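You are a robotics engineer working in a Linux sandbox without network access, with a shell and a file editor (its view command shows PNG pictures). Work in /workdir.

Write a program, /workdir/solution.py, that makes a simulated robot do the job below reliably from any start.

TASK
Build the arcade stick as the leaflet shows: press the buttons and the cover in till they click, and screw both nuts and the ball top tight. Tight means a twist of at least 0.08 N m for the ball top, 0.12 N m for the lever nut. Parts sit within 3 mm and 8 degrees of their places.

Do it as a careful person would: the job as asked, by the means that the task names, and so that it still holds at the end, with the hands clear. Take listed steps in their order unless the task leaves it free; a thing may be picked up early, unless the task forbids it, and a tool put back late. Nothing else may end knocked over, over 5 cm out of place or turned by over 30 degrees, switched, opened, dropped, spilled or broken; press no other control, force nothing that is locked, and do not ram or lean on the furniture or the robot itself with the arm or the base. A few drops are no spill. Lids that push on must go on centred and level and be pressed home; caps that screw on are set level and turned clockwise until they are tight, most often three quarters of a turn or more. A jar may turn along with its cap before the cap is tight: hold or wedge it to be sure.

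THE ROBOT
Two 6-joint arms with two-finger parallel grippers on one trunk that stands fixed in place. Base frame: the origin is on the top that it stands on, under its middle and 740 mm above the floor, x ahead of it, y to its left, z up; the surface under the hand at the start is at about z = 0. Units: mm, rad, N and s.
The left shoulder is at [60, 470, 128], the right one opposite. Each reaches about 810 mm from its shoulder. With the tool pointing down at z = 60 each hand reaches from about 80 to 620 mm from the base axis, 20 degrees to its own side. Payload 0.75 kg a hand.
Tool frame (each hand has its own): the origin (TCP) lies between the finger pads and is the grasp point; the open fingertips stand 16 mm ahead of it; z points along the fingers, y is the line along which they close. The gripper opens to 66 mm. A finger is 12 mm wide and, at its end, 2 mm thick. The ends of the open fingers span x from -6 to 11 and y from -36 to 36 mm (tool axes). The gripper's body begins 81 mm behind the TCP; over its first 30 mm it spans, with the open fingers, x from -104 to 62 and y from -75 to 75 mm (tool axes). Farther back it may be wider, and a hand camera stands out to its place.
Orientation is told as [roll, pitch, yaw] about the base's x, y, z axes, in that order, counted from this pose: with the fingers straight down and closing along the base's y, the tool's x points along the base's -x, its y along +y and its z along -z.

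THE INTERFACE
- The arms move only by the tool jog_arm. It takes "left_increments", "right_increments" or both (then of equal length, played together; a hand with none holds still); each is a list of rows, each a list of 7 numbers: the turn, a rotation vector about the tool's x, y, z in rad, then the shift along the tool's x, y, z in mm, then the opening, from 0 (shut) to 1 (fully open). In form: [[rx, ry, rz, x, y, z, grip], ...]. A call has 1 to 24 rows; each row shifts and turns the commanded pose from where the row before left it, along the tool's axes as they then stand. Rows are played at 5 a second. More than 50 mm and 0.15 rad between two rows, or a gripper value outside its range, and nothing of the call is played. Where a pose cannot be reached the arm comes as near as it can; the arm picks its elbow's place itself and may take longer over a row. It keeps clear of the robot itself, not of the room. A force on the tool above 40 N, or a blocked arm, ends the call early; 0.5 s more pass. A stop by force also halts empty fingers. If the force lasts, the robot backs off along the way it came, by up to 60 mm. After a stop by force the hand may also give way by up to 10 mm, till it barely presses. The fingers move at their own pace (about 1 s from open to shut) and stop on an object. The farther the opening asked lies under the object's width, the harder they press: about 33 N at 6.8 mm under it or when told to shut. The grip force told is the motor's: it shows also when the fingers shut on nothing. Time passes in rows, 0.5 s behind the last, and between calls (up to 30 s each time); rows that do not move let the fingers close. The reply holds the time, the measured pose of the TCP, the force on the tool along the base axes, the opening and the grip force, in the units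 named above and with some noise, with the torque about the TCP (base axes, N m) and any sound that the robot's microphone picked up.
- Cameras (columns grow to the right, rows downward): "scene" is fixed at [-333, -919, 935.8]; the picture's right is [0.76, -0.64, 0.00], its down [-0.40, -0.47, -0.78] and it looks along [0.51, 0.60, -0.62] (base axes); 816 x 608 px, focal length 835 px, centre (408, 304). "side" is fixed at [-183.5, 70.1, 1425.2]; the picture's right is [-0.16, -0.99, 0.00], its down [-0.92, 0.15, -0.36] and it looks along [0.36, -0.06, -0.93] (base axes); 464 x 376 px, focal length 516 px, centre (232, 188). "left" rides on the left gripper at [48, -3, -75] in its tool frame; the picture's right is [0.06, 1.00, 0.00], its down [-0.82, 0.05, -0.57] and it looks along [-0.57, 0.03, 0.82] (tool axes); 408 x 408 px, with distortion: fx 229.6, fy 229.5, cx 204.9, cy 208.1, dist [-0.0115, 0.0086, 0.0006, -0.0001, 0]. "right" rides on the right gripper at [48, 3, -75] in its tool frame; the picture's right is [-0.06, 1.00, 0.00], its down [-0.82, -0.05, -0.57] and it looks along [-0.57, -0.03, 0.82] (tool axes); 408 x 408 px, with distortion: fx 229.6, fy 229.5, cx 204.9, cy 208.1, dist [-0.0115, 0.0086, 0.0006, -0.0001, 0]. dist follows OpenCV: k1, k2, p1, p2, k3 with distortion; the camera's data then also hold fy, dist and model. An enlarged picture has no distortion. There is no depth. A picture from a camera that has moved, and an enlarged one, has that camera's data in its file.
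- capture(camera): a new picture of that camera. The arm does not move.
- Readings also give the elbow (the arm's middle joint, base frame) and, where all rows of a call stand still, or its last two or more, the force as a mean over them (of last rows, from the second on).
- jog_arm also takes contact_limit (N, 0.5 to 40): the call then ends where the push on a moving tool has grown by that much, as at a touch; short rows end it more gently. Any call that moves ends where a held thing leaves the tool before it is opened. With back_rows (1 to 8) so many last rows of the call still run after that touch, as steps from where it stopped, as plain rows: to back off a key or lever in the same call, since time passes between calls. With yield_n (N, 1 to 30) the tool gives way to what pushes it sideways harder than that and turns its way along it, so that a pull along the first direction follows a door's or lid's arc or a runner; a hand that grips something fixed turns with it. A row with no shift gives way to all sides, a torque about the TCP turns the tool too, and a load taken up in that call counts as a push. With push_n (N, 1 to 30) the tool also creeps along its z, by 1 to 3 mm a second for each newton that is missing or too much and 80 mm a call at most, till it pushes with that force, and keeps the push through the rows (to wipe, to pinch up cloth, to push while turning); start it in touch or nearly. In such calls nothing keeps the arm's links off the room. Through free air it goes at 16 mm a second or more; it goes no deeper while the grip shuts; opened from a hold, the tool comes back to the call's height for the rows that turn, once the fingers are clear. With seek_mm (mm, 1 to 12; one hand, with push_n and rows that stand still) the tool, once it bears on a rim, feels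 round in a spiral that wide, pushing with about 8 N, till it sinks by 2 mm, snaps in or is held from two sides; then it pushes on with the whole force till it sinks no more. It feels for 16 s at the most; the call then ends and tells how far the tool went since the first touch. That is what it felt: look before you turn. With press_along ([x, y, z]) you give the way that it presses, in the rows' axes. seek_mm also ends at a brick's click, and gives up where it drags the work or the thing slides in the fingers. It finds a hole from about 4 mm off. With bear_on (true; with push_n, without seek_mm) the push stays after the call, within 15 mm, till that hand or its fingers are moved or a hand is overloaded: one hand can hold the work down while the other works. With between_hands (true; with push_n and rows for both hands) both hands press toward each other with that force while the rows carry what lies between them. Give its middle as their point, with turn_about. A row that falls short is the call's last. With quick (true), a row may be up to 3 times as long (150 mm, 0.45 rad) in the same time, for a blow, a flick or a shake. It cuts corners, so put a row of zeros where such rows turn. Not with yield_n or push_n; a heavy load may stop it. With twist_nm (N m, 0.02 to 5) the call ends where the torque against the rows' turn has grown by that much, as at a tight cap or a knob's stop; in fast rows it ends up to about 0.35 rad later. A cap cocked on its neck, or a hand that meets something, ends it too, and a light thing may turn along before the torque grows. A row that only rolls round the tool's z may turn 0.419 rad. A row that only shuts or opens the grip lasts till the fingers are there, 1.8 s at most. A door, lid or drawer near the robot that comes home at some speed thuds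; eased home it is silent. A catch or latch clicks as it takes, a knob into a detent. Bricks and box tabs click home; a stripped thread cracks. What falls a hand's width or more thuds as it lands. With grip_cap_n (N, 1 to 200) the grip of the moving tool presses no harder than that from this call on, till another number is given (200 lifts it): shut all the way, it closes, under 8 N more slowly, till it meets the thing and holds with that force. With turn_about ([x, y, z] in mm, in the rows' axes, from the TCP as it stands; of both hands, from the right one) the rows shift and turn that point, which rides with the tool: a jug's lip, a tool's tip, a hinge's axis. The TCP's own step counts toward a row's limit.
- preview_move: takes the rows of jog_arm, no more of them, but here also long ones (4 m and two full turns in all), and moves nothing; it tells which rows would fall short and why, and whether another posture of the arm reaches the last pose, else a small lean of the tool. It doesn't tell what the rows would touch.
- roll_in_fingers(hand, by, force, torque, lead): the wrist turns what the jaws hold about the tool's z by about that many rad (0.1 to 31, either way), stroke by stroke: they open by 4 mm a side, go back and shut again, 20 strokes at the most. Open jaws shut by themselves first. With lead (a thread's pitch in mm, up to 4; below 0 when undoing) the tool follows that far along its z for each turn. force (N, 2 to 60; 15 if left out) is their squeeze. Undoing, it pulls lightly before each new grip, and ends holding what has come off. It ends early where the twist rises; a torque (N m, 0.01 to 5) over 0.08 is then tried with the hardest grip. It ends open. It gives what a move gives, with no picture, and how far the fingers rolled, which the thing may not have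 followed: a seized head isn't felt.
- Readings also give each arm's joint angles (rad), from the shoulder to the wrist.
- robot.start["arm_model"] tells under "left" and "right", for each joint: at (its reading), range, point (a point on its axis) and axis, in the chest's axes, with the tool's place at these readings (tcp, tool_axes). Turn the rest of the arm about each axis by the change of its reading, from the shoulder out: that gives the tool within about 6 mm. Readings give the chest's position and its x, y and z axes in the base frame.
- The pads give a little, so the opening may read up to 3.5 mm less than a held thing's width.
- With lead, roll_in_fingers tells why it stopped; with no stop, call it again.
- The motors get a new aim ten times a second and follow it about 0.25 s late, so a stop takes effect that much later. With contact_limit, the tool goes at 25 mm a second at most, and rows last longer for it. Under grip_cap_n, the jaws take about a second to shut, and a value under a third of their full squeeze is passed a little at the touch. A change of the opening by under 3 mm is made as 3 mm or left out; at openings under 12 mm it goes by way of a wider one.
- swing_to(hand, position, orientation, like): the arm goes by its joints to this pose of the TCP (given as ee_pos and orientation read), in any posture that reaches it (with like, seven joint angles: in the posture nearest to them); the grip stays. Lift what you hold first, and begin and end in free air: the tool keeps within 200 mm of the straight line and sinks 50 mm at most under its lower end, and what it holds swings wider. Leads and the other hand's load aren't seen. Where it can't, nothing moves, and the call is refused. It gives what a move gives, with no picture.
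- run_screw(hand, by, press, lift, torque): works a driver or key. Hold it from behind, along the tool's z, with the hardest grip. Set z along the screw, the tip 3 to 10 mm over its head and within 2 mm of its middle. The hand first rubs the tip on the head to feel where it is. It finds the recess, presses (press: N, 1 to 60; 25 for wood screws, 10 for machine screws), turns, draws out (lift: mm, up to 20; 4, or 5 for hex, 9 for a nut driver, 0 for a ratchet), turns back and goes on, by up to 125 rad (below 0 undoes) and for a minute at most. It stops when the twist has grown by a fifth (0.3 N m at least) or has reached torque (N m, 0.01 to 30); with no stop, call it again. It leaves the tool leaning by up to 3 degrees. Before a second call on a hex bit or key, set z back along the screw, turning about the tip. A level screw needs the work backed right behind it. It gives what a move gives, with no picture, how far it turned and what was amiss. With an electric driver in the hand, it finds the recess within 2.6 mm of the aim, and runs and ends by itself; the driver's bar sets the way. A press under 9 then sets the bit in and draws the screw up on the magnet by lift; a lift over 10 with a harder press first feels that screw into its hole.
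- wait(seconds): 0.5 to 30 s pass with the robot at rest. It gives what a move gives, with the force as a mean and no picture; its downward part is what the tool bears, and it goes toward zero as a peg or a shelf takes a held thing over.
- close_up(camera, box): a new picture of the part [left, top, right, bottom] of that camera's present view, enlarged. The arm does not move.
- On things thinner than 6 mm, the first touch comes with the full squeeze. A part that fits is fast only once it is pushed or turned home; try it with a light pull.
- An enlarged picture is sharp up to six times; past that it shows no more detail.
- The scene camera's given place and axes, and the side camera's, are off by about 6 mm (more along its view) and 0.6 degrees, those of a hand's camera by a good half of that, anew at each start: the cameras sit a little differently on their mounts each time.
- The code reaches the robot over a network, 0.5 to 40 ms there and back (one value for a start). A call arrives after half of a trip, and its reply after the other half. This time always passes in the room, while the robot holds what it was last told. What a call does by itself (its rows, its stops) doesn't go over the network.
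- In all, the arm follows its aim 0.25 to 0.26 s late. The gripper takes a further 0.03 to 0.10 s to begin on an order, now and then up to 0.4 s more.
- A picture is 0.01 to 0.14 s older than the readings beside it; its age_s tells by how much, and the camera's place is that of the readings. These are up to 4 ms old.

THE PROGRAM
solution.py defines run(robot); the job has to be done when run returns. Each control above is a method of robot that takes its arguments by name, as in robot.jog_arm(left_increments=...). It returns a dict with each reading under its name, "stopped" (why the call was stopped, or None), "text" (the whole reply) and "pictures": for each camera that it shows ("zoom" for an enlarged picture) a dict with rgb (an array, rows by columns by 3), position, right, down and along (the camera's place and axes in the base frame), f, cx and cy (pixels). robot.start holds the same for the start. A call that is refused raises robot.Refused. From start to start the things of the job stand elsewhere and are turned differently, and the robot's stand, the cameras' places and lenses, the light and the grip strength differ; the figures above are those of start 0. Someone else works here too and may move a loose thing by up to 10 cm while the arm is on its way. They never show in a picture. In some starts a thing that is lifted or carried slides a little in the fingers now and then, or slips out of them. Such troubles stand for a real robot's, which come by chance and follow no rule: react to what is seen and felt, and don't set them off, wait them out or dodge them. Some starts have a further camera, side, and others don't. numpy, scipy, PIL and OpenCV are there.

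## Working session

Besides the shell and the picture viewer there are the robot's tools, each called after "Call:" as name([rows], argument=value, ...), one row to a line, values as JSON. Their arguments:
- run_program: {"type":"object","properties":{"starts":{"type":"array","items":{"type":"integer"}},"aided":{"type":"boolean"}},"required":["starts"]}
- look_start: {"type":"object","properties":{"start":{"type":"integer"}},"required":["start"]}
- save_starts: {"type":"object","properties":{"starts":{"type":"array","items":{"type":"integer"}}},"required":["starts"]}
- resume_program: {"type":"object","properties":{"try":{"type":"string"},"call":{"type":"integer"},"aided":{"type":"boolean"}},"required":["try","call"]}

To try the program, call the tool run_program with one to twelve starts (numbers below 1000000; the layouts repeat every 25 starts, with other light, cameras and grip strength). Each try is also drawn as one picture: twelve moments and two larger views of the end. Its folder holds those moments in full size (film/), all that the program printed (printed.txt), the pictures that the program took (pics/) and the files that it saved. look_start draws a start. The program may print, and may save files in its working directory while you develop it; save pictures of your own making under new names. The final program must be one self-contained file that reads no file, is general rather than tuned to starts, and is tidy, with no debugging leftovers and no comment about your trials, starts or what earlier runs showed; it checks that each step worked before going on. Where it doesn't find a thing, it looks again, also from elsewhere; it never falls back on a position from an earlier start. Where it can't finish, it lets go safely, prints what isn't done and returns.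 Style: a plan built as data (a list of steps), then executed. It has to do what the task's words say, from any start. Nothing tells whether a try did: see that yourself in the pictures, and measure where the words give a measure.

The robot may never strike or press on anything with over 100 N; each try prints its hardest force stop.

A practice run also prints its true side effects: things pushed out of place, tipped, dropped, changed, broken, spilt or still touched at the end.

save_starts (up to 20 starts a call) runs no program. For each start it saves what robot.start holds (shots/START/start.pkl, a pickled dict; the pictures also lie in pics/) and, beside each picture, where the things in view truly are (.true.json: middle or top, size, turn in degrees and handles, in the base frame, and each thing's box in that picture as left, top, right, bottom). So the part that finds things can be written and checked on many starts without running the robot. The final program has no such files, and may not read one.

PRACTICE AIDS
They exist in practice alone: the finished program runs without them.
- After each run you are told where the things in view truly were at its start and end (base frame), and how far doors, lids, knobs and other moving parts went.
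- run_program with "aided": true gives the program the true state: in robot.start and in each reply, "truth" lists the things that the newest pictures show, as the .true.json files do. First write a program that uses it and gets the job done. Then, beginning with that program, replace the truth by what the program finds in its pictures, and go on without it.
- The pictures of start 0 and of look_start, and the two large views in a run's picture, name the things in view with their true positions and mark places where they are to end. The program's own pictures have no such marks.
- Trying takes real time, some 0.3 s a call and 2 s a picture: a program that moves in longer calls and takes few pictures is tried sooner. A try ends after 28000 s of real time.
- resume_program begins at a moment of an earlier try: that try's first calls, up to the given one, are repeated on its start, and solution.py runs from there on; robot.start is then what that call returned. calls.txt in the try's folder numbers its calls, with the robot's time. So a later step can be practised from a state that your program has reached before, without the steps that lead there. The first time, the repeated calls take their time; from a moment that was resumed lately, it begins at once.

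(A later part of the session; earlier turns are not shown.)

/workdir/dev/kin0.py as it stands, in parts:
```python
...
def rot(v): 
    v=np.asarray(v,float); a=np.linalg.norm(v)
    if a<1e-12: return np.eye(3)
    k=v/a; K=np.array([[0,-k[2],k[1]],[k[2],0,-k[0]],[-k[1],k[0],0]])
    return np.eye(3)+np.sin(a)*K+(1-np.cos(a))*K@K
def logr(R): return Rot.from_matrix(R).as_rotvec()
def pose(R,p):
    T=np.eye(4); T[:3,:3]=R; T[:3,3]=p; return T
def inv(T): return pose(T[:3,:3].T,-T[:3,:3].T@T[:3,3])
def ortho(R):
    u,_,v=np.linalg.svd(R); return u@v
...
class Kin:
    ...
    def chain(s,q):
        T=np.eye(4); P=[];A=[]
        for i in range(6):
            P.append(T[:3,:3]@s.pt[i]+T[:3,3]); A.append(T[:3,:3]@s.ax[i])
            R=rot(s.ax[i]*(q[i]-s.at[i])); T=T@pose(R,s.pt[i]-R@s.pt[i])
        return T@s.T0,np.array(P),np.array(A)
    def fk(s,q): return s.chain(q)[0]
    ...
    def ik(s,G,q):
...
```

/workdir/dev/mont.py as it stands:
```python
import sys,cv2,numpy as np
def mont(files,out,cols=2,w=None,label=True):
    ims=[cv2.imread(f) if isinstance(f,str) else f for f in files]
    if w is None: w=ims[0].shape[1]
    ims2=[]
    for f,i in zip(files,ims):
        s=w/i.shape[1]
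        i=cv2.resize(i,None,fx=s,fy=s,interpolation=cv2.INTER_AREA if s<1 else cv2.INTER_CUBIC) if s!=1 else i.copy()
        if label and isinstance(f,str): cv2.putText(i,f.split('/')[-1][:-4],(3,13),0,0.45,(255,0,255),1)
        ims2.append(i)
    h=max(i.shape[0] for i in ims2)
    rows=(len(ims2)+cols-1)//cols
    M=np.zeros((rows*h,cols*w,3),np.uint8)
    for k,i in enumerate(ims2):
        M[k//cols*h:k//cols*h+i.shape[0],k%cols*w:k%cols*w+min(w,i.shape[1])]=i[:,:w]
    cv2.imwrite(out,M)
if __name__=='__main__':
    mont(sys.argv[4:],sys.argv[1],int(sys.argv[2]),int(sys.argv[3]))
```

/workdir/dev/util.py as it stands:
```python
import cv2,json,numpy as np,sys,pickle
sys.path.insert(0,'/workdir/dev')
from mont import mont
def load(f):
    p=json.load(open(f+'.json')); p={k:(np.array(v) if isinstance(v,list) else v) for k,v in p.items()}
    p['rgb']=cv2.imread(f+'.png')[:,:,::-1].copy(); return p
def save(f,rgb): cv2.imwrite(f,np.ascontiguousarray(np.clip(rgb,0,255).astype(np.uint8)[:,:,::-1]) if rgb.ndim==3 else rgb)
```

Call:
run_program(starts=[1,7,8], aided=true)

```text
start 1: the program ran to its end; ended at 392 s after 207 calls; force stops 0; side effects: none; picture: runs/006_start1/film.png
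truly, at the start (base frame, mm): arcade stick case middle [275.0, -15.0, 29.0], turned -90.0 degrees; lever unit middle [257.0, 348.0, 39.0], turned -90.0 degrees; shaft sleeve middle [356.0, 318.0, 20.0], turned 54.0 degrees; dust disc middle [475.0, 250.0, 5.0], turned -165.0 degrees; encoder board middle [301.0, 242.0, 11.0], turned -90.0 degrees; large push button middle [284.0, -310.0, 17.0], turned -90.0 degrees; large push button middle [368.0, -248.0, 17.0], turned 134.0 degrees; large push button middle [238.0, -394.0, 17.0], turned 27.0 degrees; large push button middle [387.0, -397.0, 17.0], turned -77.0 degrees; large push button middle [108.0, -120.0, 13.0], turned 88.0 degrees; large push button middle [346.0, -310.0, 17.0], turned -90.0 degrees; large push button middle [206.0, -281.0, 17.0], turned -27.0 degrees; large push button middle [408.0, -326.0, 17.0], turned -172.0 degrees; small push button middle [41.0, -335.0, 13.0], turned -17.0 degrees; small push button middle [284.0, -248.0, 17.0], turned -90.0 degrees; small push button middle [425.0, -96.0, 13.0], turned 53.0 degrees
truly, at the end (base frame, mm): arcade stick case middle [275.0, -15.0, 29.0], turned -90.0 degrees; lever unit middle [257.0, 348.0, 39.0], turned -90.0 degrees; shaft sleeve middle [356.0, 318.0, 20.0], turned 54.0 degrees; dust disc middle [475.0, 250.0, 5.0], turned -165.0 degrees; encoder board middle [301.0, 242.0, 11.0], turned -90.0 degrees; large push button middle [284.0, -310.0, 17.0], turned -90.0 degrees; large push button middle [368.0, -248.0, 17.0], turned 134.0 degrees; large push button middle [238.0, -394.0, 17.0], turned 27.0 degrees; large push button middle [387.0, -397.0, 17.0], turned -77.0 degrees; large push button middle [108.0, -120.0, 13.0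], turned 88.0 degrees; large push button middle [346.0, -310.0, 17.0], turned -90.0 degrees; large push button middle [206.0, -281.0, 17.0], turned -27.0 degrees; large push button middle [408.0, -326.0, 17.0], turned -172.0 degrees; small push button middle [41.0, -335.0, 13.0], turned -17.0 degrees; small push button middle [284.0, -248.0, 17.0], turned -90.0 degrees; small push button middle [425.0, -96.0, 13.0], turned 53.0 degrees
stopped stopped in row 16 (left hand): the arm was blocked (upper arm on something outside); the commanded pose is now the measured one
stopped stopped in row 17 (left hand): the arm was blocked (upper arm on something outside); the commanded pose is now the measured one

start 7: the program ran to its end; ended at 416 s after 214 calls; force stops 0; side effects: none; picture: runs/006_start7/film.png
truly, at the start (base frame, mm): arcade stick case middle [258.0, -8.0, 29.0], turned -90.0 degrees; lever unit middle [273.0, 449.0, 35.0], turned 149.0 degrees; shaft sleeve middle [147.0, 210.0, 16.0], turned -40.0 degrees; dust disc middle [236.0, 319.0, 9.0], turned -70.0 degrees; encoder board middle [301.0, 242.0, 11.0], turned -90.0 degrees; large push button middle [284.0, -310.0, 17.0], turned -90.0 degrees; large push button middle [529.0, -310.0, 13.0], turned -150.0 degrees; large push button middle [231.0, -327.0, 17.0], turned 130.0 degrees; large push button middle [152.0, -313.0, 13.0], turned -3.0 degrees; large push button middle [297.0, -387.0, 17.0], turned -158.0 degrees; large push button middle [346.0, -310.0, 17.0], turned -90.0 degrees; large push button middle [409.0, -346.0, 17.0], turned -21.0 degrees; large push button middle [348.0, -470.0, 13.0], turned 137.0 degrees; small push button middle [235.0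, -465.0, 13.0], turned 175.0 degrees; small push button middle [284.0, -248.0, 17.0], turned -90.0 degrees; small push button middle [260.0, -192.0, 13.0], turned -92.0 degrees
truly, at the end (base frame, mm): arcade stick case middle [258.0, -8.0, 29.0], turned -90.0 degrees; lever unit middle [273.0, 449.0, 35.0], turned 149.0 degrees; shaft sleeve middle [147.0, 210.0, 16.0], turned -40.0 degrees; dust disc middle [236.0, 319.0, 9.0], turned -70.0 degrees; encoder board middle [301.0, 242.0, 11.0], turned -90.0 degrees; large push button middle [284.0, -310.0, 17.0], turned -90.0 degrees; large push button middle [529.0, -310.0, 13.0], turned -150.0 degrees; large push button middle [231.0, -327.0, 17.0], turned 130.0 degrees; large push button middle [152.0, -313.0, 13.0], turned -3.0 degrees; large push button middle [297.0, -387.0, 17.0], turned -158.0 degrees; large push button middle [346.0, -310.0, 17.0], turned -90.0 degrees; large push button middle [409.0, -346.0, 17.0], turned -21.0 degrees; large push button middle [348.0, -470.0, 13.0], turned 137.0 degrees; small push button middle [235.0, -465.0, 13.0], turned 175.0 degrees; small push button middle [284.0, -248.0, 17.0], turned -90.0 degrees; small push button middle [260.0, -192.0, 13.0], turned -92.0 degrees
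stopped stopped in row 3 (left hand): the arm was blocked (upper arm on something outside); the commanded pose is now the measured one

start 8: the program ran to its end; ended at 411 s after 211 calls; force stops 0; side effects: none; picture: runs/006_start8/film.png
truly, at the start (base frame, mm): arcade stick case middle [275.0, -15.0, 29.0], turned -90.0 degrees; lever unit middle [256.0, 363.0, 39.0], turned 66.0 degrees; shaft sleeve middle [155.0, 129.0, 16.0], turned 144.0 degrees; dust disc middle [559.0, 264.0, 5.0], turned -99.0 degrees; encoder board middle [364.0, 291.0, 11.0], turned -58.0 degrees; large push button middle [284.0, -310.0, 17.0], turned -90.0 degrees; large push button middle [423.0, 41.0, 13.0], turned 85.0 degrees; large push button middle [120.0, -296.0, 13.0], turned 50.0 degrees; large push button middle [524.0, -326.0, 13.0], turned 153.0 degrees; large push button middle [430.0, -281.0, 17.0], turned -168.0 degrees; large push button middle [346.0, -310.0, 17.0], turned -90.0 degrees; large push button middle [421.0, -389.0, 17.0], turned -32.0 degrees; large push button middle [254.0, -359.0, 17.0], turned -16.0 degrees; small push button middle [149.0, -199.0, 13.0], turned -162.0 degrees; small push button middle [284.0, -248.0, 17.0], turned -90.0 degrees; small push button middle [220.0, -436.0, 13.0], turned -90.0 degrees
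truly, at the end (base frame, mm): arcade stick case middle [275.0, -15.0, 29.0], turned -90.0 degrees; lever unit middle [256.0, 363.0, 39.0], turned 66.0 degrees; shaft sleeve middle [155.0, 129.0, 16.0], turned 144.0 degrees; dust disc middle [559.0, 264.0, 5.0], turned -99.0 degrees; encoder board middle [364.0, 291.0, 11.0], turned -58.0 degrees; large push button middle [284.0, -310.0, 17.0], turned -90.0 degrees; large push button middle [423.0, 41.0, 13.0], turned 85.0 degrees; large push button middle [120.0, -296.0, 13.0], turned 50.0 degrees; large push button middle [524.0, -326.0, 13.0], turned 153.0 degrees; large push button middle [430.0, -281.0, 17.0], turned -168.0 degrees; large push button middle [346.0, -310.0, 17.0], turned -90.0 degrees; large push button middle [421.0, -389.0, 17.0], turned -32.0 degrees; large push button middle [254.0, -359.0, 17.0], turned -16.0 degrees; small push button middle [149.0, -199.0, 13.0], turned -162.0 degrees; small push button middle [284.0, -248.0, 17.0], turned -90.0 degrees; small push button middle [220.0, -436.0, 13.0], turned -90.0 degrees
stopped stopped in row 16 (left hand): the arm was blocked (upper arm on something outside); the commanded pose is now the measured one
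stopped stopped in row 17 (left hand): the arm was blocked (upper arm on something outside); the commanded pose is now the measured one
```

```bash
cd /workdir; python3 - <<'EOF'
import pickle,numpy as np
np.set_printoptions(precision=2,suppress=True,linewidth=150)
for s in (1,7,8):
    log=pickle.load(open(f'runs/006_start{s}/log.pkl','rb'))
    for i,e in enumerate(log[1:]):
        if e['r']['stopped'] and e['kind']=='jog': print(s,i,e['r']['left_ee_pos'],e['r']['left_elbow'],e['q'],e['qc'],e['r']['left_force'])
    print(max(e['r']['left_elbow'][1] for e in log[1:]), min(e['r']['right_elbow'][1] for e in log[1:]))
EOF
```

```text
1 46 [231.8, 240.6, 248.2] [23.0, 521.0, 427.1] [ 0.94 -0.4   1.92 -0.02  1.37 -0.27] [ 0.95 -0.43  1.92 -0.03  1.38 -0.26] [-0.5, 0.3, 0.4]
1 54 [211.1, 240.9, 194.2] [29.0, 522.1, 428.0] [ 1.03 -0.39  2.09 -0.07  1.26 -0.36] [ 1.05 -0.64  2.35 -0.07  1.14 -0.25] [-1.0, 2.0, -2.0]
522.1 -552.8
7 80 [235.5, 312.5, 235.9] [-15.8, 515.8, 420.9] [ 0.54 -0.49  2.03  0.23  1.5  -0.88] [ 0.76 -0.88  2.21  0.1   1.46 -0.39] [1.4, -1.6, 2.6]
516.0 -547.1
8 46 [233.9, 237.0, 243.7] [25.8, 516.0, 428.9] [ 0.94 -0.38  1.92 -0.02  1.36 -0.29] [ 0.95 -0.43  1.92 -0.03  1.38 -0.26] [1.6, -1.2, 0.8]
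8 54 [215.2, 238.0, 189.7] [32.0, 517.1, 429.0] [ 1.03 -0.38  2.09 -0.07  1.24 -0.38] [ 1.05 -0.64  2.35 -0.07  1.14 -0.25] [0.1, 1.8, -2.7]
517.1 -552.0
```

View /workdir/runs/006_start7/film.png

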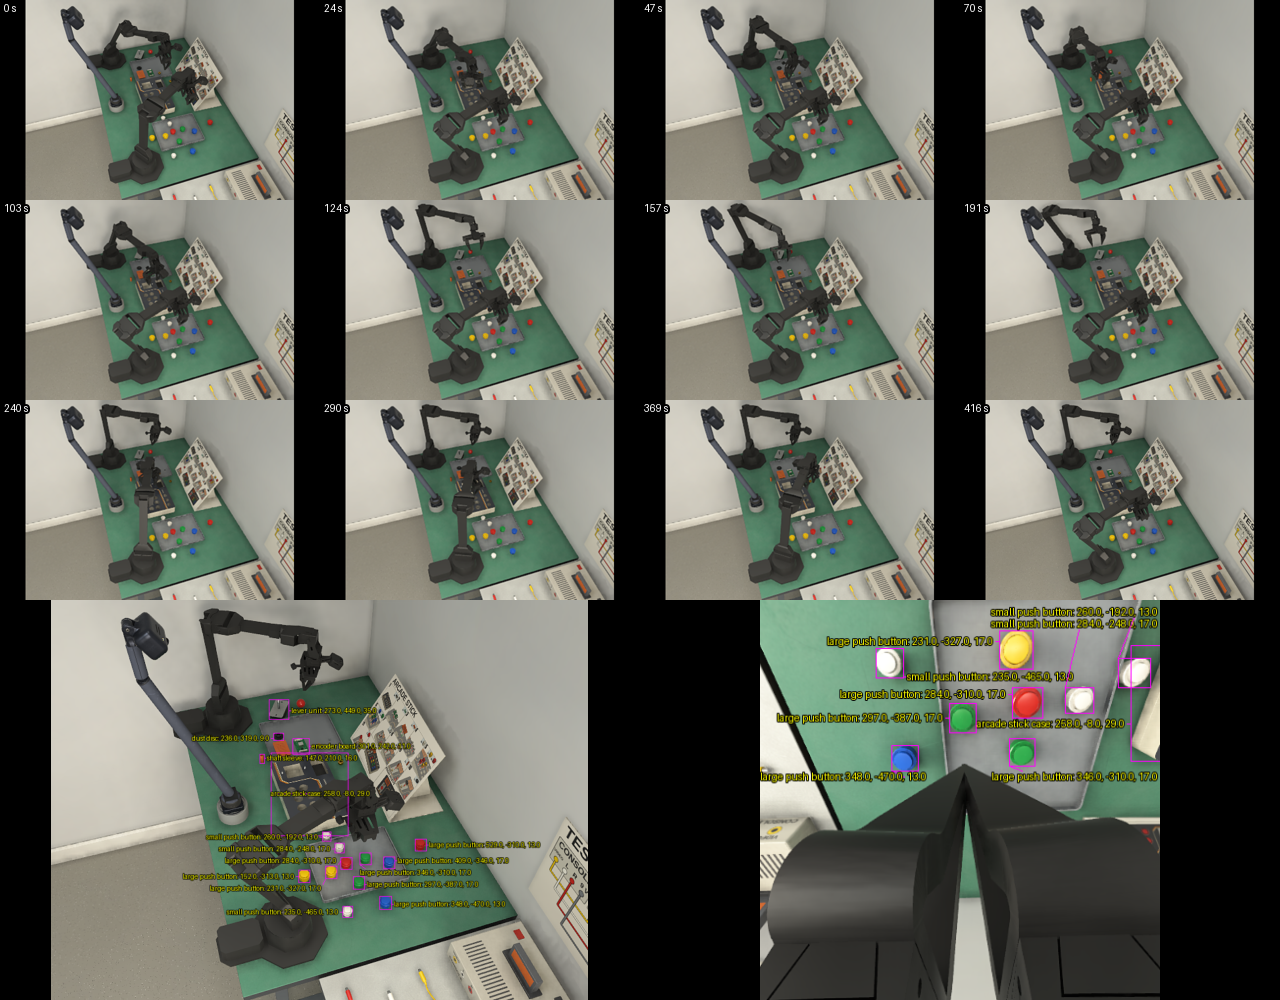

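```bash
cd /workdir
cat > dev/vis0.py <<'EOF'
import cv2, numpy as np
from kin0 import *
HALF=0.5
class View:
    def __init__(s,p):
        s.rgb=p['rgb']; s.f=np.array([p['f'],p.get('fy',p['f'])]); s.c=np.array([p['cx'],p['cy']])-HALF
        s.dist=np.array(p.get('dist',np.zeros(5)),float)
        s.told=pose(ortho(np.array([p['right'],p['down'],p['along']]).T),p['position'])
        l=np.log(cv2.GaussianBlur(s.rgb.astype(np.float32),(0,0),0.6)+20)
        s.im=np.dstack([l.mean(2),2*(l[...,0]-l[...,2]),2*l[...,1]-l[...,0]-l[...,2]])
    def px(s,Y):
        x=Y[...,:2]/np.maximum(Y[...,2:],1); r2=(x*x).sum(-1,keepdims=True); k1,k2,p1,p2,k3=s.dist
        r2=np.minimum(r2,3)
        a,b=x[...,:1],x[...,1:]
        x=x*(1+r2*(k1+r2*(k2+r2*k3)))+np.concatenate([2*p1*a*b+p2*(r2+2*a*a),p1*(r2+2*b*b)+2*p2*a*b],-1)
        return x*s.f+s.c
    def at(s,uv,im=None):
        uv=uv.astype(np.float32)
        return cv2.remap(s.im if im is None else im,uv[...,0],uv[...,1],cv2.INTER_LINEAR,borderMode=cv2.BORDER_REPLICATE)
    def inside(s,uv,m=0):
        h,w=s.rgb.shape[:2]; return (uv[...,0]>=m)&(uv[...,1]>=m)&(uv[...,0]<=w-1-m)&(uv[...,1]<=h-1-m)
def app(T,X): return np.asarray(X,float)@T[:3,:3].T+T[:3,3]
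def seg(a,b,step=3):
    a=np.array([*a,0.]);b=np.array([*b,0.]);L=np.linalg.norm(b-a);n=max(2,int(L/step))
    t=(b-a)/L; return np.c_[a+(b-a)*((np.arange(n)+.5)/n)[:,None],np.tile([t[1],-t[0],0],(n,1))]
def ring(c,r,step=3,a0=0,a1=2*np.pi):
    n=max(3,int(r*(a1-a0)/step)); a=a0+(np.arange(n)+.5)/n*(a1-a0); N=np.c_[np.cos(a),np.sin(a),0*a]
    return np.c_[np.array([*c,0])+r*N,N]
def box(c,w,h,r=0,step=3):
    x,y=c; a,b=w/2,h/2
    E=[seg((x-a+r,y-b),(x+a-r,y-b),step),seg((x+a,y-b+r),(x+a,y+b-r),step),seg((x+a-r,y+b),(x-a+r,y+b),step),seg((x-a,y+b-r),(x-a,y-b+r),step)]
    return np.vstack(E)
BIG=[(-6,-17),(-6,-58),(35,-5),(35,-46),(76,-5),(76,-46),(117,-12),(117,-53)]
SMALL=[(35,62),(76,62),(117,62)]
def case_edges():
    E=[]
    def add(e,w): E.append(np.c_[e,np.tile(w,(len(e),1))])
    for c in BIG: add(ring(c,15.2),[0,0,0])
    for c in SMALL: add(ring(c,12.2),[0,0,0])
    add(box((-82,62),76,44,1),[0,0,0]); add(box((-92,-26),58,58,1),[0,0,0]); add(box((0,0),300,190,12),[0,0,0])
    B=[-1,0,0]; O=[-.4,-.9,0]
    add(seg((148,43.7),(-22,43.7)),B); add(seg((-22,34.8),(148,34.8)),O)
    add(seg((-61,-74),(-148,-74)),B); add(seg((-148,-82.9),(-61,-82.9)),O)
    add(seg((-40.5,-56),(-40.5,17)),B); add(seg((-42.8,17),(-42.8,-56)),B)
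    return np.vstack(E)
CE=case_edges()
def template():
    T=np.zeros((190,300),np.float32)
    P=lambda x,y:(int(round((x+150-.5)*16)),int(round((y+95-.5)*16)))
    for c in BIG: cv2.circle(T,P(*c),int(15.2*16),1,-1,8,4)
    for c in SMALL: cv2.circle(T,P(*c),int(12.2*16),1,-1,8,4)
    cv2.rectangle(T,P(-121,-55),P(-63,3),1,-1,8,4); cv2.rectangle(T,P(-120,40),P(-44,84),.6,-1,8,4)
    cv2.fillPoly(T,[np.array([P(*p) for p in [(150,43.7),(-24.5,43.7),(-42.8,19),(-42.8,-58),(-60.5,-74),(-150,-74),(-150,-83),(-59.5,-83),(-40.5,-65),(-40.5,18),(-23.5,34.8),(150,34.8)]])],3,8,4)
    return T
TPL=template()
def hp(a,m,s0=2,s1=12):
    g=lambda x,s:cv2.GaussianBlur(x,(0,0),s)
    return (g(a*m,s0)/(g(m,s0)+1e-3)-g(a*m,s1)/(g(m,s1)+1e-3))*m
def coarse(V,T,mask,R=50,yaws=np.arange(-10,11,2.5)):
    # T case->camera
    u,v=np.meshgrid(np.arange(-150-R,150+R,2)+1.,np.arange(-95-R,95+R,2)+1.)
    t=cv2.resize(TPL,None,fx=.5,fy=.5,interpolation=cv2.INTER_AREA); t=hp(t,np.ones_like(t),1,6)
    best=(-1e9,None)
    for yaw in yaws:
      for sc in (0.93,1,1.07):
        T1=T@pose(rot([0,0,np.radians(yaw)]),[0,0,0]); 
        c=inv(T1)[:3,3]; T1=T1@pose(np.eye(3),[0,0,c[2]*(1-sc)])
        Y=app(T1,np.dstack([u,v,0*u])); uv=V.px(Y)
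        m=(V.inside(uv)&(Y[...,2]>20)&(Y[...,2]<600)).astype(np.float32)*(V.at(uv,mask)>.99)
        w=np.clip(hp(V.at(uv)[...,1],m,1,6),-.5,.5)
        S=cv2.matchTemplate(w,t,cv2.TM_CCORR)/np.sqrt(cv2.matchTemplate(w*w,np.ones_like(t),cv2.TM_CCORR)+5)/np.sqrt(cv2.matchTemplate(m,t*t,cv2.TM_CCORR)+50)
        _,mx,_,(i,j)=cv2.minMaxLoc(S)
        if mx>best[0]: best=(mx,T1@pose(np.eye(3),[2*i-R,2*j-R,0]))
    return best
def twist(x): return pose(rot(x[3:]),x[:3])
def track(V,T,E,mask,radii=(6,4,3,2,1.5,1.2),prior=None):
    X,N,W=E[:,:3],E[:,3:6],E[:,6:9]; Tn=np.cross(N,[0,0,1])
    for R in radii:
        Y=app(T,X); uv=V.px(Y); d=V.px(app(T,X+.1*Tn))-uv; n=np.c_[d[:,1],-d[:,0]]; n/=np.linalg.norm(n,axis=1)[:,None]+1e-12
        n*=np.sign(((V.px(app(T,X+.1*N))-uv)*n).sum(1))[:,None]
        h=int(np.ceil(R*2*2))+2; t=np.arange(-h,h+1)*.5
        Q=uv[:,None]+t[None,:,None]*n[:,None]
        ok=(Y[:,2]>20)&V.inside(uv,3)&(V.at(uv[None],mask)[0]>.99)
        P=V.at(Q); D=P[:,2:]-P[:,:-2]
        g=np.where(np.abs(W).sum(1)[:,None]>0,np.maximum((D*W[:,None]).sum(2),0),np.linalg.norm(D,axis=2)); t=t[1:-1]
        pk=np.zeros_like(g,bool); pk[:,1:-1]=(g[:,1:-1]>=g[:,:-2])&(g[:,1:-1]>g[:,2:])
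        sc=pk*np.minimum(g,.25+.1*g)*np.exp(-.5*(t/R)**2); k=np.clip(sc.argmax(1),1,len(t)-2); i=np.arange(len(k))
        a,b,c=g[i,k-1],g[i,k],g[i,k+1]; off=t[k]+.25*np.clip((a-c)/(a-2*b+c-1e-9),-1,1)
        w0=ok*(sc[i,k]>0)*np.clip((b-.02)/.1,0,1); goal=uv+off[:,None]*n
        for it in range(4):
            r=((V.px(app(T,X))-goal)*n).sum(1)
            J=np.stack([((V.px(app(T@twist(np.eye(6)[j]*e),X))-goal)*n).sum(1)-r for j,e in enumerate([1e-2]*3+[1e-4]*3)],1)/np.array([1e-2]*3+[1e-4]*3)
            w=w0/(1+(r/(R/3))**2)**2
            H=J.T@(J*w[:,None]); x=-np.linalg.solve(H+np.diag([1e-3]*3+[10]*3),J.T@(w*r)); T=T@twist(x)
    good=(w0>.2)&(np.abs(r)<.6)
    return T,H,good.sum(),ok.sum(),np.sqrt((w*r*r).sum()/w.sum()),goal[good]
def finger_mask(V):
    m=np.ones(V.rgb.shape[:2],np.float32)
    cv2.fillPoly(m,[np.array([[0,180],[140,150],[140,205],[40,408],[0,408]]),np.array([[408,195],[268,160],[268,215],[345,408],[408,408]])],0); return m
EOF
cat > dev/a1.py <<'EOF'
from util import *
from vis0 import *
np.set_printoptions(precision=2,suppress=True,linewidth=150)
out=[];ims=[]
for s in (1,7,8):
    log=pickle.load(open(f'runs/006_start{s}/log.pkl','rb'))
    case=log[0]['truth'][0]; K=pose(rot([0,0,np.radians(case['yaw'])]),[*case['centre'][:2],50])
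    for i,e in enumerate(log):
        if e['kind']!='pic' or 'dist' not in e['pic']: continue
        V=View(e['pic']); m=finger_mask(V); T0=inv(V.told)@K
        sc,T=coarse(V,T0,m); T,H,g,n,rms,pts=track(V,T,CE,m,(8,6,6,4,4,3,2,1.5,1.2))
        C=K@inv(T)
        print(s,i,e['side'],round(sc,2),g,n,round(rms,2),C[:3,3]-V.told[:3,3],np.degrees(logr(C[:3,:3]@V.told[:3,:3].T)))
        out.append(dict(s=s,i=i,side=e['side'],T=T,H=H,g=g,n=n,told=V.told,q=e['q'],qc=e['qc'],K=K,model=log[0]['model'],r=e['r'],qprev=log[i-2]['q'] if 'q' in log[i-2] else None))
        im=cv2.resize(V.rgb,None,fx=2,fy=2)
        for p in V.px(app(T,CE[:,:3])): cv2.circle(im,(int(2*p[0]+1),int(2*p[1]+1)),1,(255,0,0),-1) if abs(p).max()<2000 else 0
        for p in pts: cv2.circle(im,(int(2*p[0]+1),int(2*p[1]+1)),1,(0,255,255),-1)
        ims.append(im[:,:,::-1])
pickle.dump(out,open('v/cal.pkl','wb'))
mont(ims[3::19],'v/a.png',4,408)
EOF
time python3 dev/a1.py > v/o.txt; awk 'NR%6==0' v/o.txt; awk '$5<0.6*$6' v/o.txt | wc -l
```

```text
1 14 left 0.81 319 349 0.2 [ 0.73 -5.92 -8.27] [ 1.62 -2.17  3.88]
1 26 left 0.89 480 545 0.2 [ 2.02 -6.87 -8.3 ] [ 1.6  -2.24  4.23]
1 38 left 0.84 385 438 0.21 [-2.09 -6.55 -7.58] [ 1.51 -2.23  4.37]
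1 50 left 0.76 721 963 0.24 [-5.98  0.88 -2.05] [2.12 0.22 4.29]
1 62 left 0.8 453 623 0.24 [-5.99 -2.27 -5.32] [1.58 1.16 3.81]
1 74 left 0.75 648 853 0.25 [-4.41  0.95 -3.17] [ 2.28 -0.36  3.83]
1 98 right 0.83 483 580 0.2 [10.11 -4.93  4.02] [-4.1  -0.69  2.9 ]
1 110 right 0.82 404 463 0.18 [ 4.65 -6.19 -0.33] [-4.79 -0.73  2.74]
1 122 right 0.83 687 778 0.19 [ 7.14 -6.4   4.46] [-4.43 -0.65  2.63]
1 134 right 0.84 632 716 0.19 [ 8.04 -5.97  4.7 ] [-4.3  -0.73  2.59]
1 146 right 0.67 738 910 0.21 [ 6.71 -8.38  2.46] [-3.88  0.83  3.56]
1 158 right 0.78 760 948 0.2 [ 7.08 -3.85  3.48] [-2.93  1.68  3.98]
1 170 right 0.86 744 880 0.19 [ 8.11 -6.28  5.19] [-4.6  -0.54  2.38]
7 14 left 0.83 439 470 0.2 [-9.87 -5.01  9.01] [-3.23  1.83  0.62]
7 26 left 0.78 509 569 0.19 [-8.68 -5.77 10.05] [-2.96  2.29  0.34]
7 38 left 0.76 552 678 0.21 [-6.09  6.01  3.78] [-3.63  1.57  0.31]
7 50 left 0.33 412 631 0.21 [-1.6   7.49  5.57] [-3.39 -1.28  0.55]
7 62 left 0.24 153 812 0.28 [  5.08 -20.46  12.03] [ 1.56 -2.15  5.69]
7 74 left 0.34 332 958 0.28 [-8.32  2.13 25.45] [ 0.36 -0.86  2.03]
7 98 right 0.81 627 790 0.21 [ 3.28 -4.65 -0.39] [-0.92  0.36 -0.18]
7 110 right 0.79 645 825 0.22 [ 2.71 -5.34 -0.99] [-0.85  0.22 -0.19]
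7 122 right 0.91 478 608 0.23 [-0.73 -4.74 -1.9 ] [-0.96 -0.07 -0.22]
7 134 right 0.86 590 765 0.22 [ 1.36 -4.91  0.16] [-1.22 -0.05 -0.16]
7 146 right 0.83 685 924 0.23 [-0.   -5.23 -0.2 ] [-0.88  0.35 -0.09]
7 158 right 0.86 542 773 0.22 [ 6.96 -2.4  -4.05] [-0.75  1.39  0.1 ]
7 170 right 0.8 682 866 0.21 [ 1.41 -3.82 -2.59] [-0.43  0.83 -0.07]
8 14 left 0.82 379 410 0.18 [-9.97 -7.85 -3.21] [-0.35 -1.78  1.98]
8 26 left 0.85 480 551 0.19 [-9.07 -9.2  -3.23] [-0.55 -1.68  2.13]
8 38 left 0.86 448 491 0.2 [-11.3   -6.25  -3.73] [-0.44 -1.83  2.19]
8 50 left 0.67 741 971 0.24 [-5.81  3.95 -2.25] [ 0.48 -1.09  2.55]
8 62 left 0.74 521 655 0.24 [-6.61  2.3  -4.9 ] [ 0.19 -0.63  2.2 ]
8 74 left 0.79 733 858 0.24 [-6.12  3.   -2.9 ] [-0.02 -1.32  2.25]
8 98 right 0.86 416 481 0.18 [ 6.34 -2.75  1.62] [0.96 2.45 1.76]
8 110 right 0.87 503 549 0.17 [  0.39 -10.15   4.77] [0.64 2.3  1.67]
8 122 right 0.88 494 567 0.19 [ 1.81 -9.78  5.58] [0.26 2.51 1.61]
8 134 right 0.79 692 798 0.18 [ 5.94 -6.98  3.17] [0.65 2.33 1.74]
8 146 right 0.85 808 928 0.2 [ 4.17 -5.76  1.11] [1.6  1.53 2.01]
8 158 right 0.9 643 789 0.21 [ 8.1  -2.12 -2.17] [1.81 2.93 2.57]
8 170 right 0.78 697 824 0.18 [ 3.81 -1.97  0.42] [1.87 1.09 1.6 ]
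4
real	1m0.058s
user	0m59.171s
sys	0m0.796s
```

View /workdir/v/a.png

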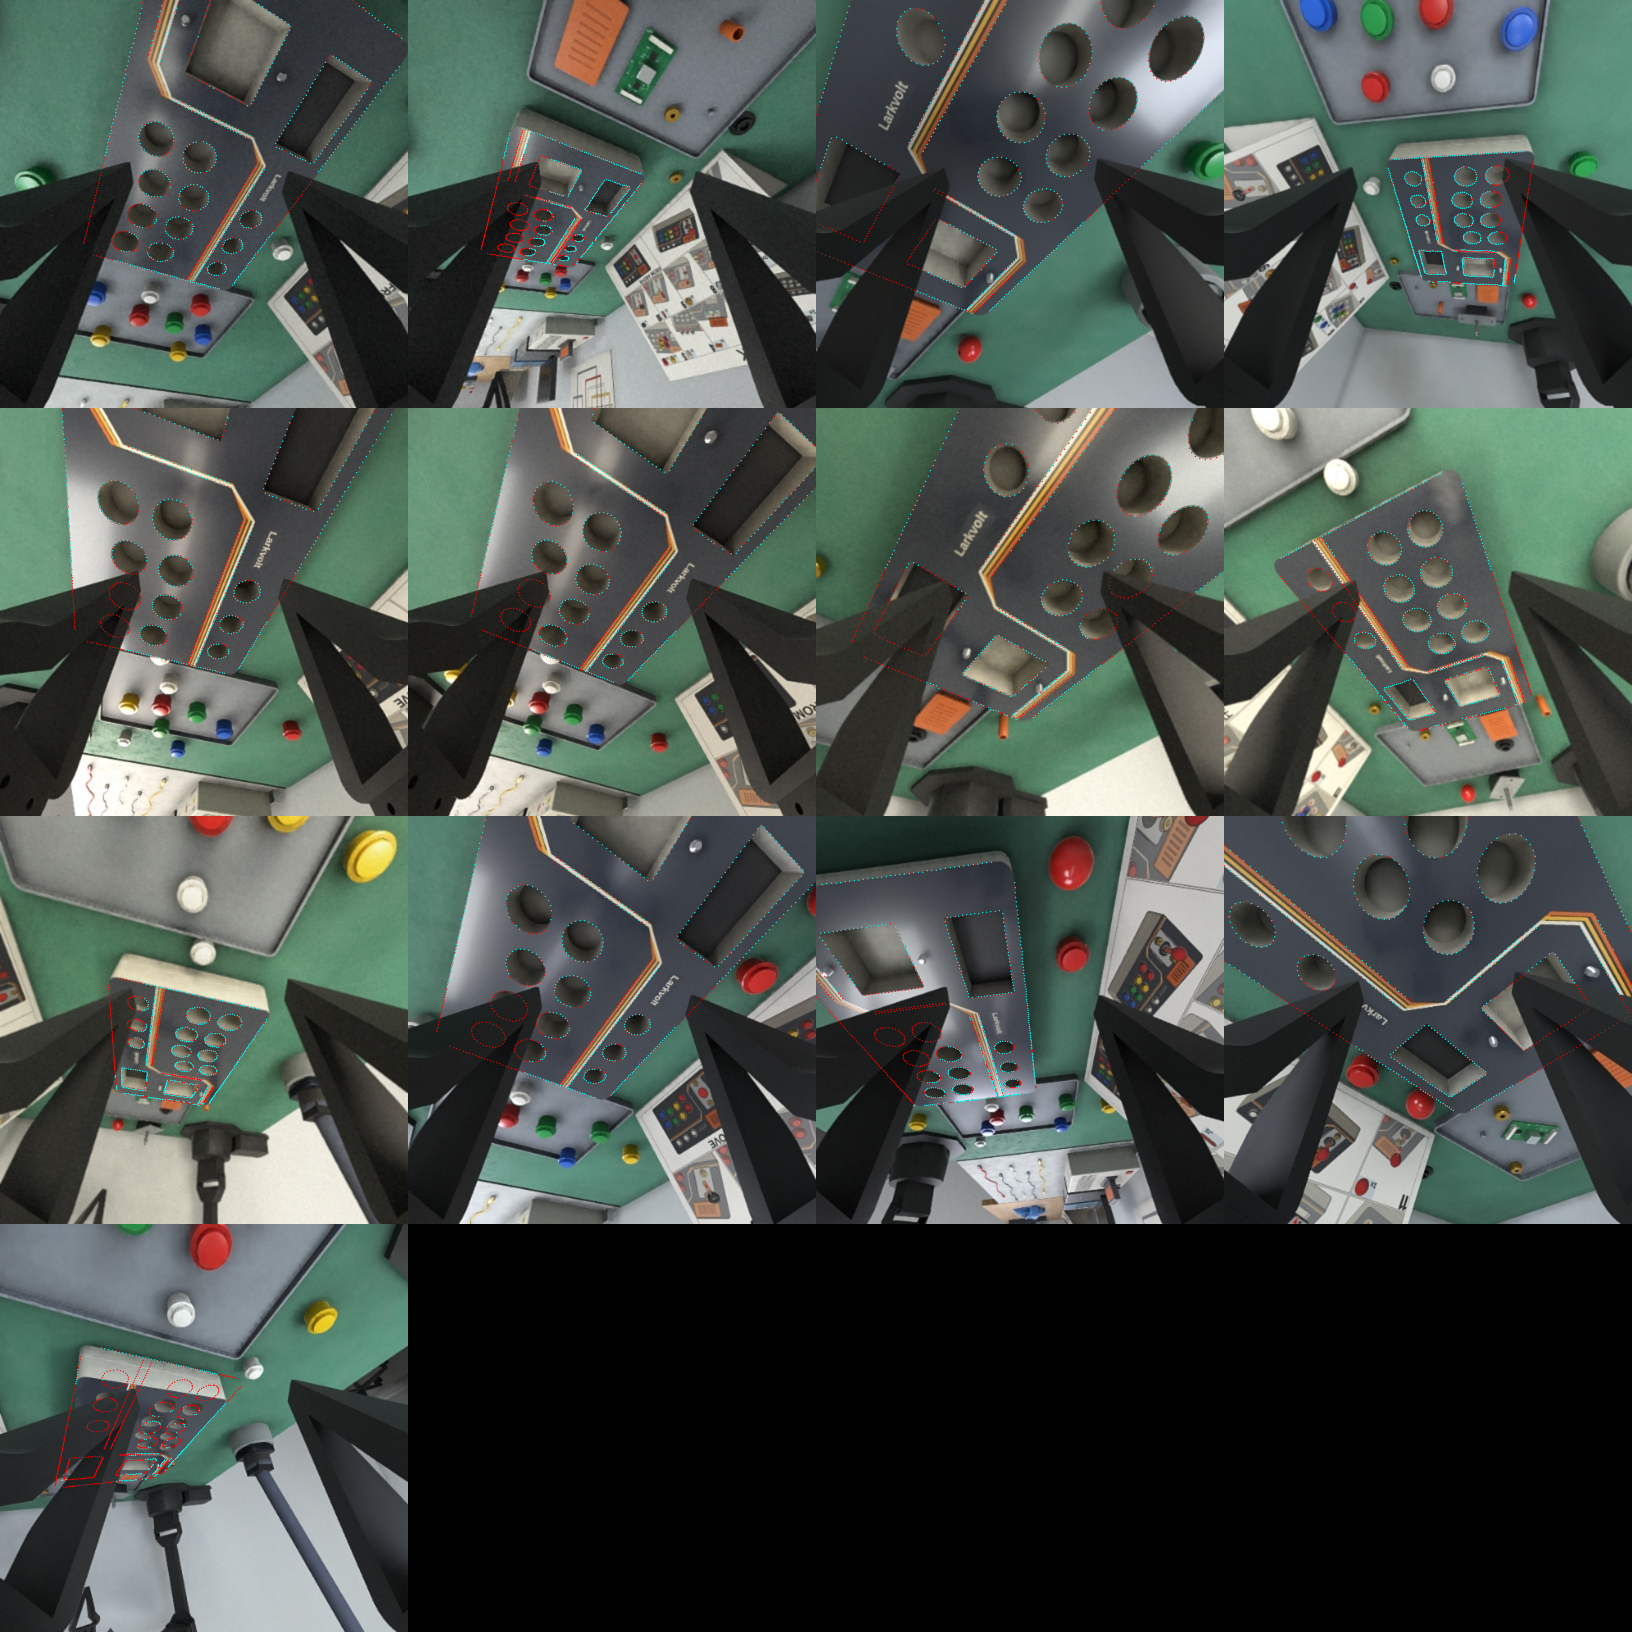

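```bash
cd /workdir; cat > dev/a2.py <<'EOF'
from util import *
from vis0 import *
from scipy.optimize import least_squares
np.set_printoptions(precision=2,suppress=True,linewidth=170)
D=pickle.load(open('v/cal.pkl','rb'))
def feats(k,q):
    T,P,A=k.chain(q); g=np.array([0,0,-1.])
    mom=lambda j,p: A[j]@np.cross(p-P[j],g)/300
    hand=T[:3,3]-T[:3,2]*100
    t=np.zeros(6)
    pts=[(P[1]+P[2])/2,P[2],(P[2]+P[4])/2,P[4],hand]; ms=[.8,.0,.7,.1,.9]; first=[1,1,2,3,4]
    for j in range(1,6):
        t[j]=sum(m*mom(j,p) for p,m,f in zip(pts,ms,[1,1,2,3,5]) if f>=j)
    return t
for s in (1,7,8):
  for side in ('left','right'):
    d=[e for e in D if e['s']==s and e['side']==side and e['g']>.7*e['n'] and np.linalg.norm(e['T'][:3,3])<430]
    k=Kin(dict(arm_model=d[0]['model']),side)
    M=inv(k.fk(d[0]['q']))@d[0]['told']
    for e in d:
        e['qq']=k.ik(e['told']@inv(M),e['q']); e['t']=feats(k,e['qq']); e['dir']=np.sign(e['qq']-e['qprev']) if e['qprev'] is not None else np.zeros(6)
    def res(x,mode):
        R=[]
        for e in d:
            dq=x[:6].copy()
            if mode>=1: dq+=x[12:18]*e['t']
            if mode>=2: dq+=x[18:24]*e['dir']
            if mode>=3: dq+=x[24:30]*np.tanh(e['t']/.01)
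            C=k.fk(e['qq']+dq*np.pi/180)@M@twist(np.r_[x[6:9],np.radians(x[9:12])])
            K=e['K']@twist(np.r_[x[30:32],0,0,0,np.radians(x[32])])
            Cm=K@inv(e['T']); tip=np.array([0,0,90,1.])
            R.append(np.r_[((Cm-C)@tip)[:3],np.degrees(logr(Cm[:3,:3]@C[:3,:3].T))])
        return np.array(R)
    for mode in (0,1,2,3):
        sig=np.r_[[3]*6,[4]*3,[.4]*3,[2]*6,[1]*6,[1]*6,.4,.4,.4]
        f=lambda x:np.r_[(res(x,mode)/[.3,.3,.3,.1,.1,.1]).ravel(),x/sig]
        x=least_squares(f,np.zeros(33)).x
        print(s,side,len(d),mode,'rms',np.sqrt((res(x,mode)**2).mean(0)))
        if mode>=2: print('    off',x[:6],'mount',x[6:12],'\n    comp',x[12:18],'dir',x[18:24],'gs',x[24:30],x[30:])
EOF
time python3 dev/a2.py
```

```text
1 left 34 0 rms [0.86 0.47 1.   0.18 0.21 0.14]
1 left 34 1 rms [0.86 0.45 1.   0.17 0.21 0.14]
1 left 34 2 rms [0.85 0.47 0.95 0.17 0.21 0.14]
    off [ 0.62  0.15 -0.59 -2.22  0.33  4.8 ] mount [-1.75 -3.59  1.85 -0.37  0.08 -0.03] 
    comp [-0.    0.02  0.59 -0.6   0.1   0.01] dir [ 0.01  0.   -0.05 -0.03 -0.02  0.03] gs [ 0.  0. -0.  0. -0.  0.] [-2.16 -0.94 -0.14]
1 left 34 3 rms [0.81 0.46 0.95 0.17 0.22 0.14]
    off [ 0.62  0.11 -0.48 -2.23  0.32  4.83] mount [-1.76 -3.59  1.87 -0.37  0.08 -0.03] 
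    comp [-0.    0.03  0.57 -2.69  0.36  0.01] dir [ 0.01  0.   -0.05 -0.05 -0.02  0.03] gs [ 0.    0.01 -0.05  0.12 -0.    0.15] [-2.2  -0.96 -0.11]
1 right 35 0 rms [0.62 0.66 0.63 0.1  0.12 0.07]
1 right 35 1 rms [0.59 0.62 0.61 0.1  0.12 0.07]
1 right 35 2 rms [0.55 0.62 0.62 0.1  0.13 0.08]
    off [-0.2   0.87 -0.37 -2.56  4.13 -1.98] mount [ 0.25 -1.47 -0.83 -0.25 -0.21 -0.19] 
    comp [ 0.   -0.06 -0.55 -1.    2.21  0.01] dir [-0.02  0.    0.02 -0.01  0.01  0.01] gs [-0. -0. -0.  0.  0. -0.] [ 2.75 -1.4  -0.76]
1 right 35 3 rms [0.55 0.62 0.62 0.1  0.13 0.08]
    off [-0.2   0.78 -0.36 -2.56  4.12 -1.98] mount [ 0.25 -1.45 -0.85 -0.25 -0.21 -0.19] 
    comp [-0.   -0.06 -0.53 -0.24  2.42  0.01] dir [-0.02  0.    0.02 -0.01  0.01  0.  ] gs [-0.    0.09 -0.04 -0.05 -0.01  0.15] [ 2.75 -1.39 -0.76]
7 left 28 0 rms [0.6  0.45 0.7  0.1  0.19 0.1 ]
7 left 28 1 rms [0.58 0.41 0.67 0.13 0.19 0.1 ]
7 left 28 2 rms [0.57 0.42 0.59 0.14 0.2  0.09]
    off [-0.1  -0.46  3.22  2.95 -1.73 -0.32] mount [-3.21 -3.47 -5.27 -0.03  0.18  0.16] 
    comp [-0.    0.01 -2.55  2.88  2.77 -0.  ] dir [ 0.    0.01 -0.04 -0.02 -0.02 -0.03] gs [ 0.  0. -0. -0. -0. -0.] [ 4.97  2.07 -0.12]
7 left 28 3 rms [0.57 0.42 0.59 0.14 0.2  0.09]
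    off [-0.1  -0.46  2.91  2.95 -1.71 -0.31] mount [-3.21 -3.57 -5.14 -0.03  0.18  0.17] 
    comp [ 0.    0.02 -2.54  0.21  2.99 -0.  ] dir [ 0.01  0.01 -0.04 -0.01 -0.02 -0.03] gs [-0.   -0.05  0.32  0.17 -0.   -0.1 ] [ 4.86  2.03 -0.11]
7 right 38 0 rms [0.68 0.5  0.73 0.19 0.17 0.12]
7 right 38 1 rms [0.67 0.51 0.73 0.18 0.17 0.13]
7 right 38 2 rms [0.67 0.49 0.73 0.18 0.17 0.12]
    off [-0.22  0.26  0.18 -0.24  0.97 -0.11] mount [-1.93 -2.36 -2.05 -0.33 -0.11 -0.06] 
    comp [-0.   -0.   -0.1  -1.29  0.12  0.02] dir [-0.01  0.    0.01 -0.   -0.01  0.04] gs [-0. -0. -0. -0. -0.  0.] [ 0.38 -0.15  0.1 ]
7 right 38 3 rms [0.67 0.49 0.73 0.18 0.17 0.12]
    off [-0.22  0.24  0.15 -0.25  0.97 -0.11] mount [-1.93 -2.35 -2.07 -0.33 -0.11 -0.06] 
    comp [ 0.   -0.   -0.09 -1.03  0.22  0.02] dir [-0.01  0.    0.01 -0.   -0.01  0.04] gs [ 0.    0.03  0.02 -0.02 -0.01  0.45] [ 0.38 -0.15  0.1 ]
8 left 36 0 rms [0.64 0.35 0.61 0.09 0.18 0.15]
8 left 36 1 rms [0.63 0.31 0.6  0.09 0.18 0.15]
8 left 36 2 rms [0.62 0.31 0.58 0.1  0.18 0.15]
    off [ 0.96 -0.26 -1.01 -1.15 -0.95  2.69] mount [-1.04 -7.49 -0.82 -0.33  0.15  0.06] 
    comp [-0.    0.06  0.69  1.96  0.58  0.01] dir [ 0.02  0.01 -0.01  0.01  0.    0.02] gs [ 0. -0.  0. -0.  0. -0.] [ 0.38  0.23 -0.53]
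8 left 36 3 rms [0.6  0.31 0.58 0.1  0.19 0.15]
    off [ 0.97 -0.25 -0.94 -1.15 -0.94  2.71] mount [-1.03 -7.5  -0.79 -0.33  0.15  0.06] 
    comp [-0.    0.06  0.73  0.72 -0.06  0.01] dir [ 0.02  0.01 -0.01  0.01  0.01  0.02] gs [-0.   -0.03 -0.1   0.07  0.03  0.33] [ 0.34  0.22 -0.51]
8 right 38 0 rms [0.47 0.41 0.48 0.1  0.15 0.09]
8 right 38 1 rms [0.47 0.41 0.47 0.1  0.15 0.09]
8 right 38 2 rms [0.46 0.41 0.47 0.1  0.14 0.09]
    off [-1.18 -0.41  1.37  2.52  0.61 -2.64] mount [-3.08  0.45 -0.87 -0.15 -0.17 -0.15] 
    comp [-0.   -0.03 -0.75 -0.43 -0.2   0.01] dir [ 0.    0.01 -0.01 -0.   -0.    0.03] gs [ 0.  0. -0.  0.  0.  0.] [-0.71  0.27 -0.51]
8 right 38 3 rms [0.46 0.41 0.47 0.1  0.14 0.09]
    off [-1.18 -0.37  1.28  2.53  0.61 -2.64] mount [-3.09  0.45 -0.87 -0.15 -0.17 -0.15] 
    comp [ 0.   -0.03 -0.78 -1.06 -0.65  0.01] dir [ 0.    0.01 -0.01 -0.   -0.    0.03] gs [-0.   -0.04  0.14  0.03  0.02  0.15] [-0.71  0.27 -0.51]
real	0m49.923s
user	0m49.365s
sys	0m0.119s
```

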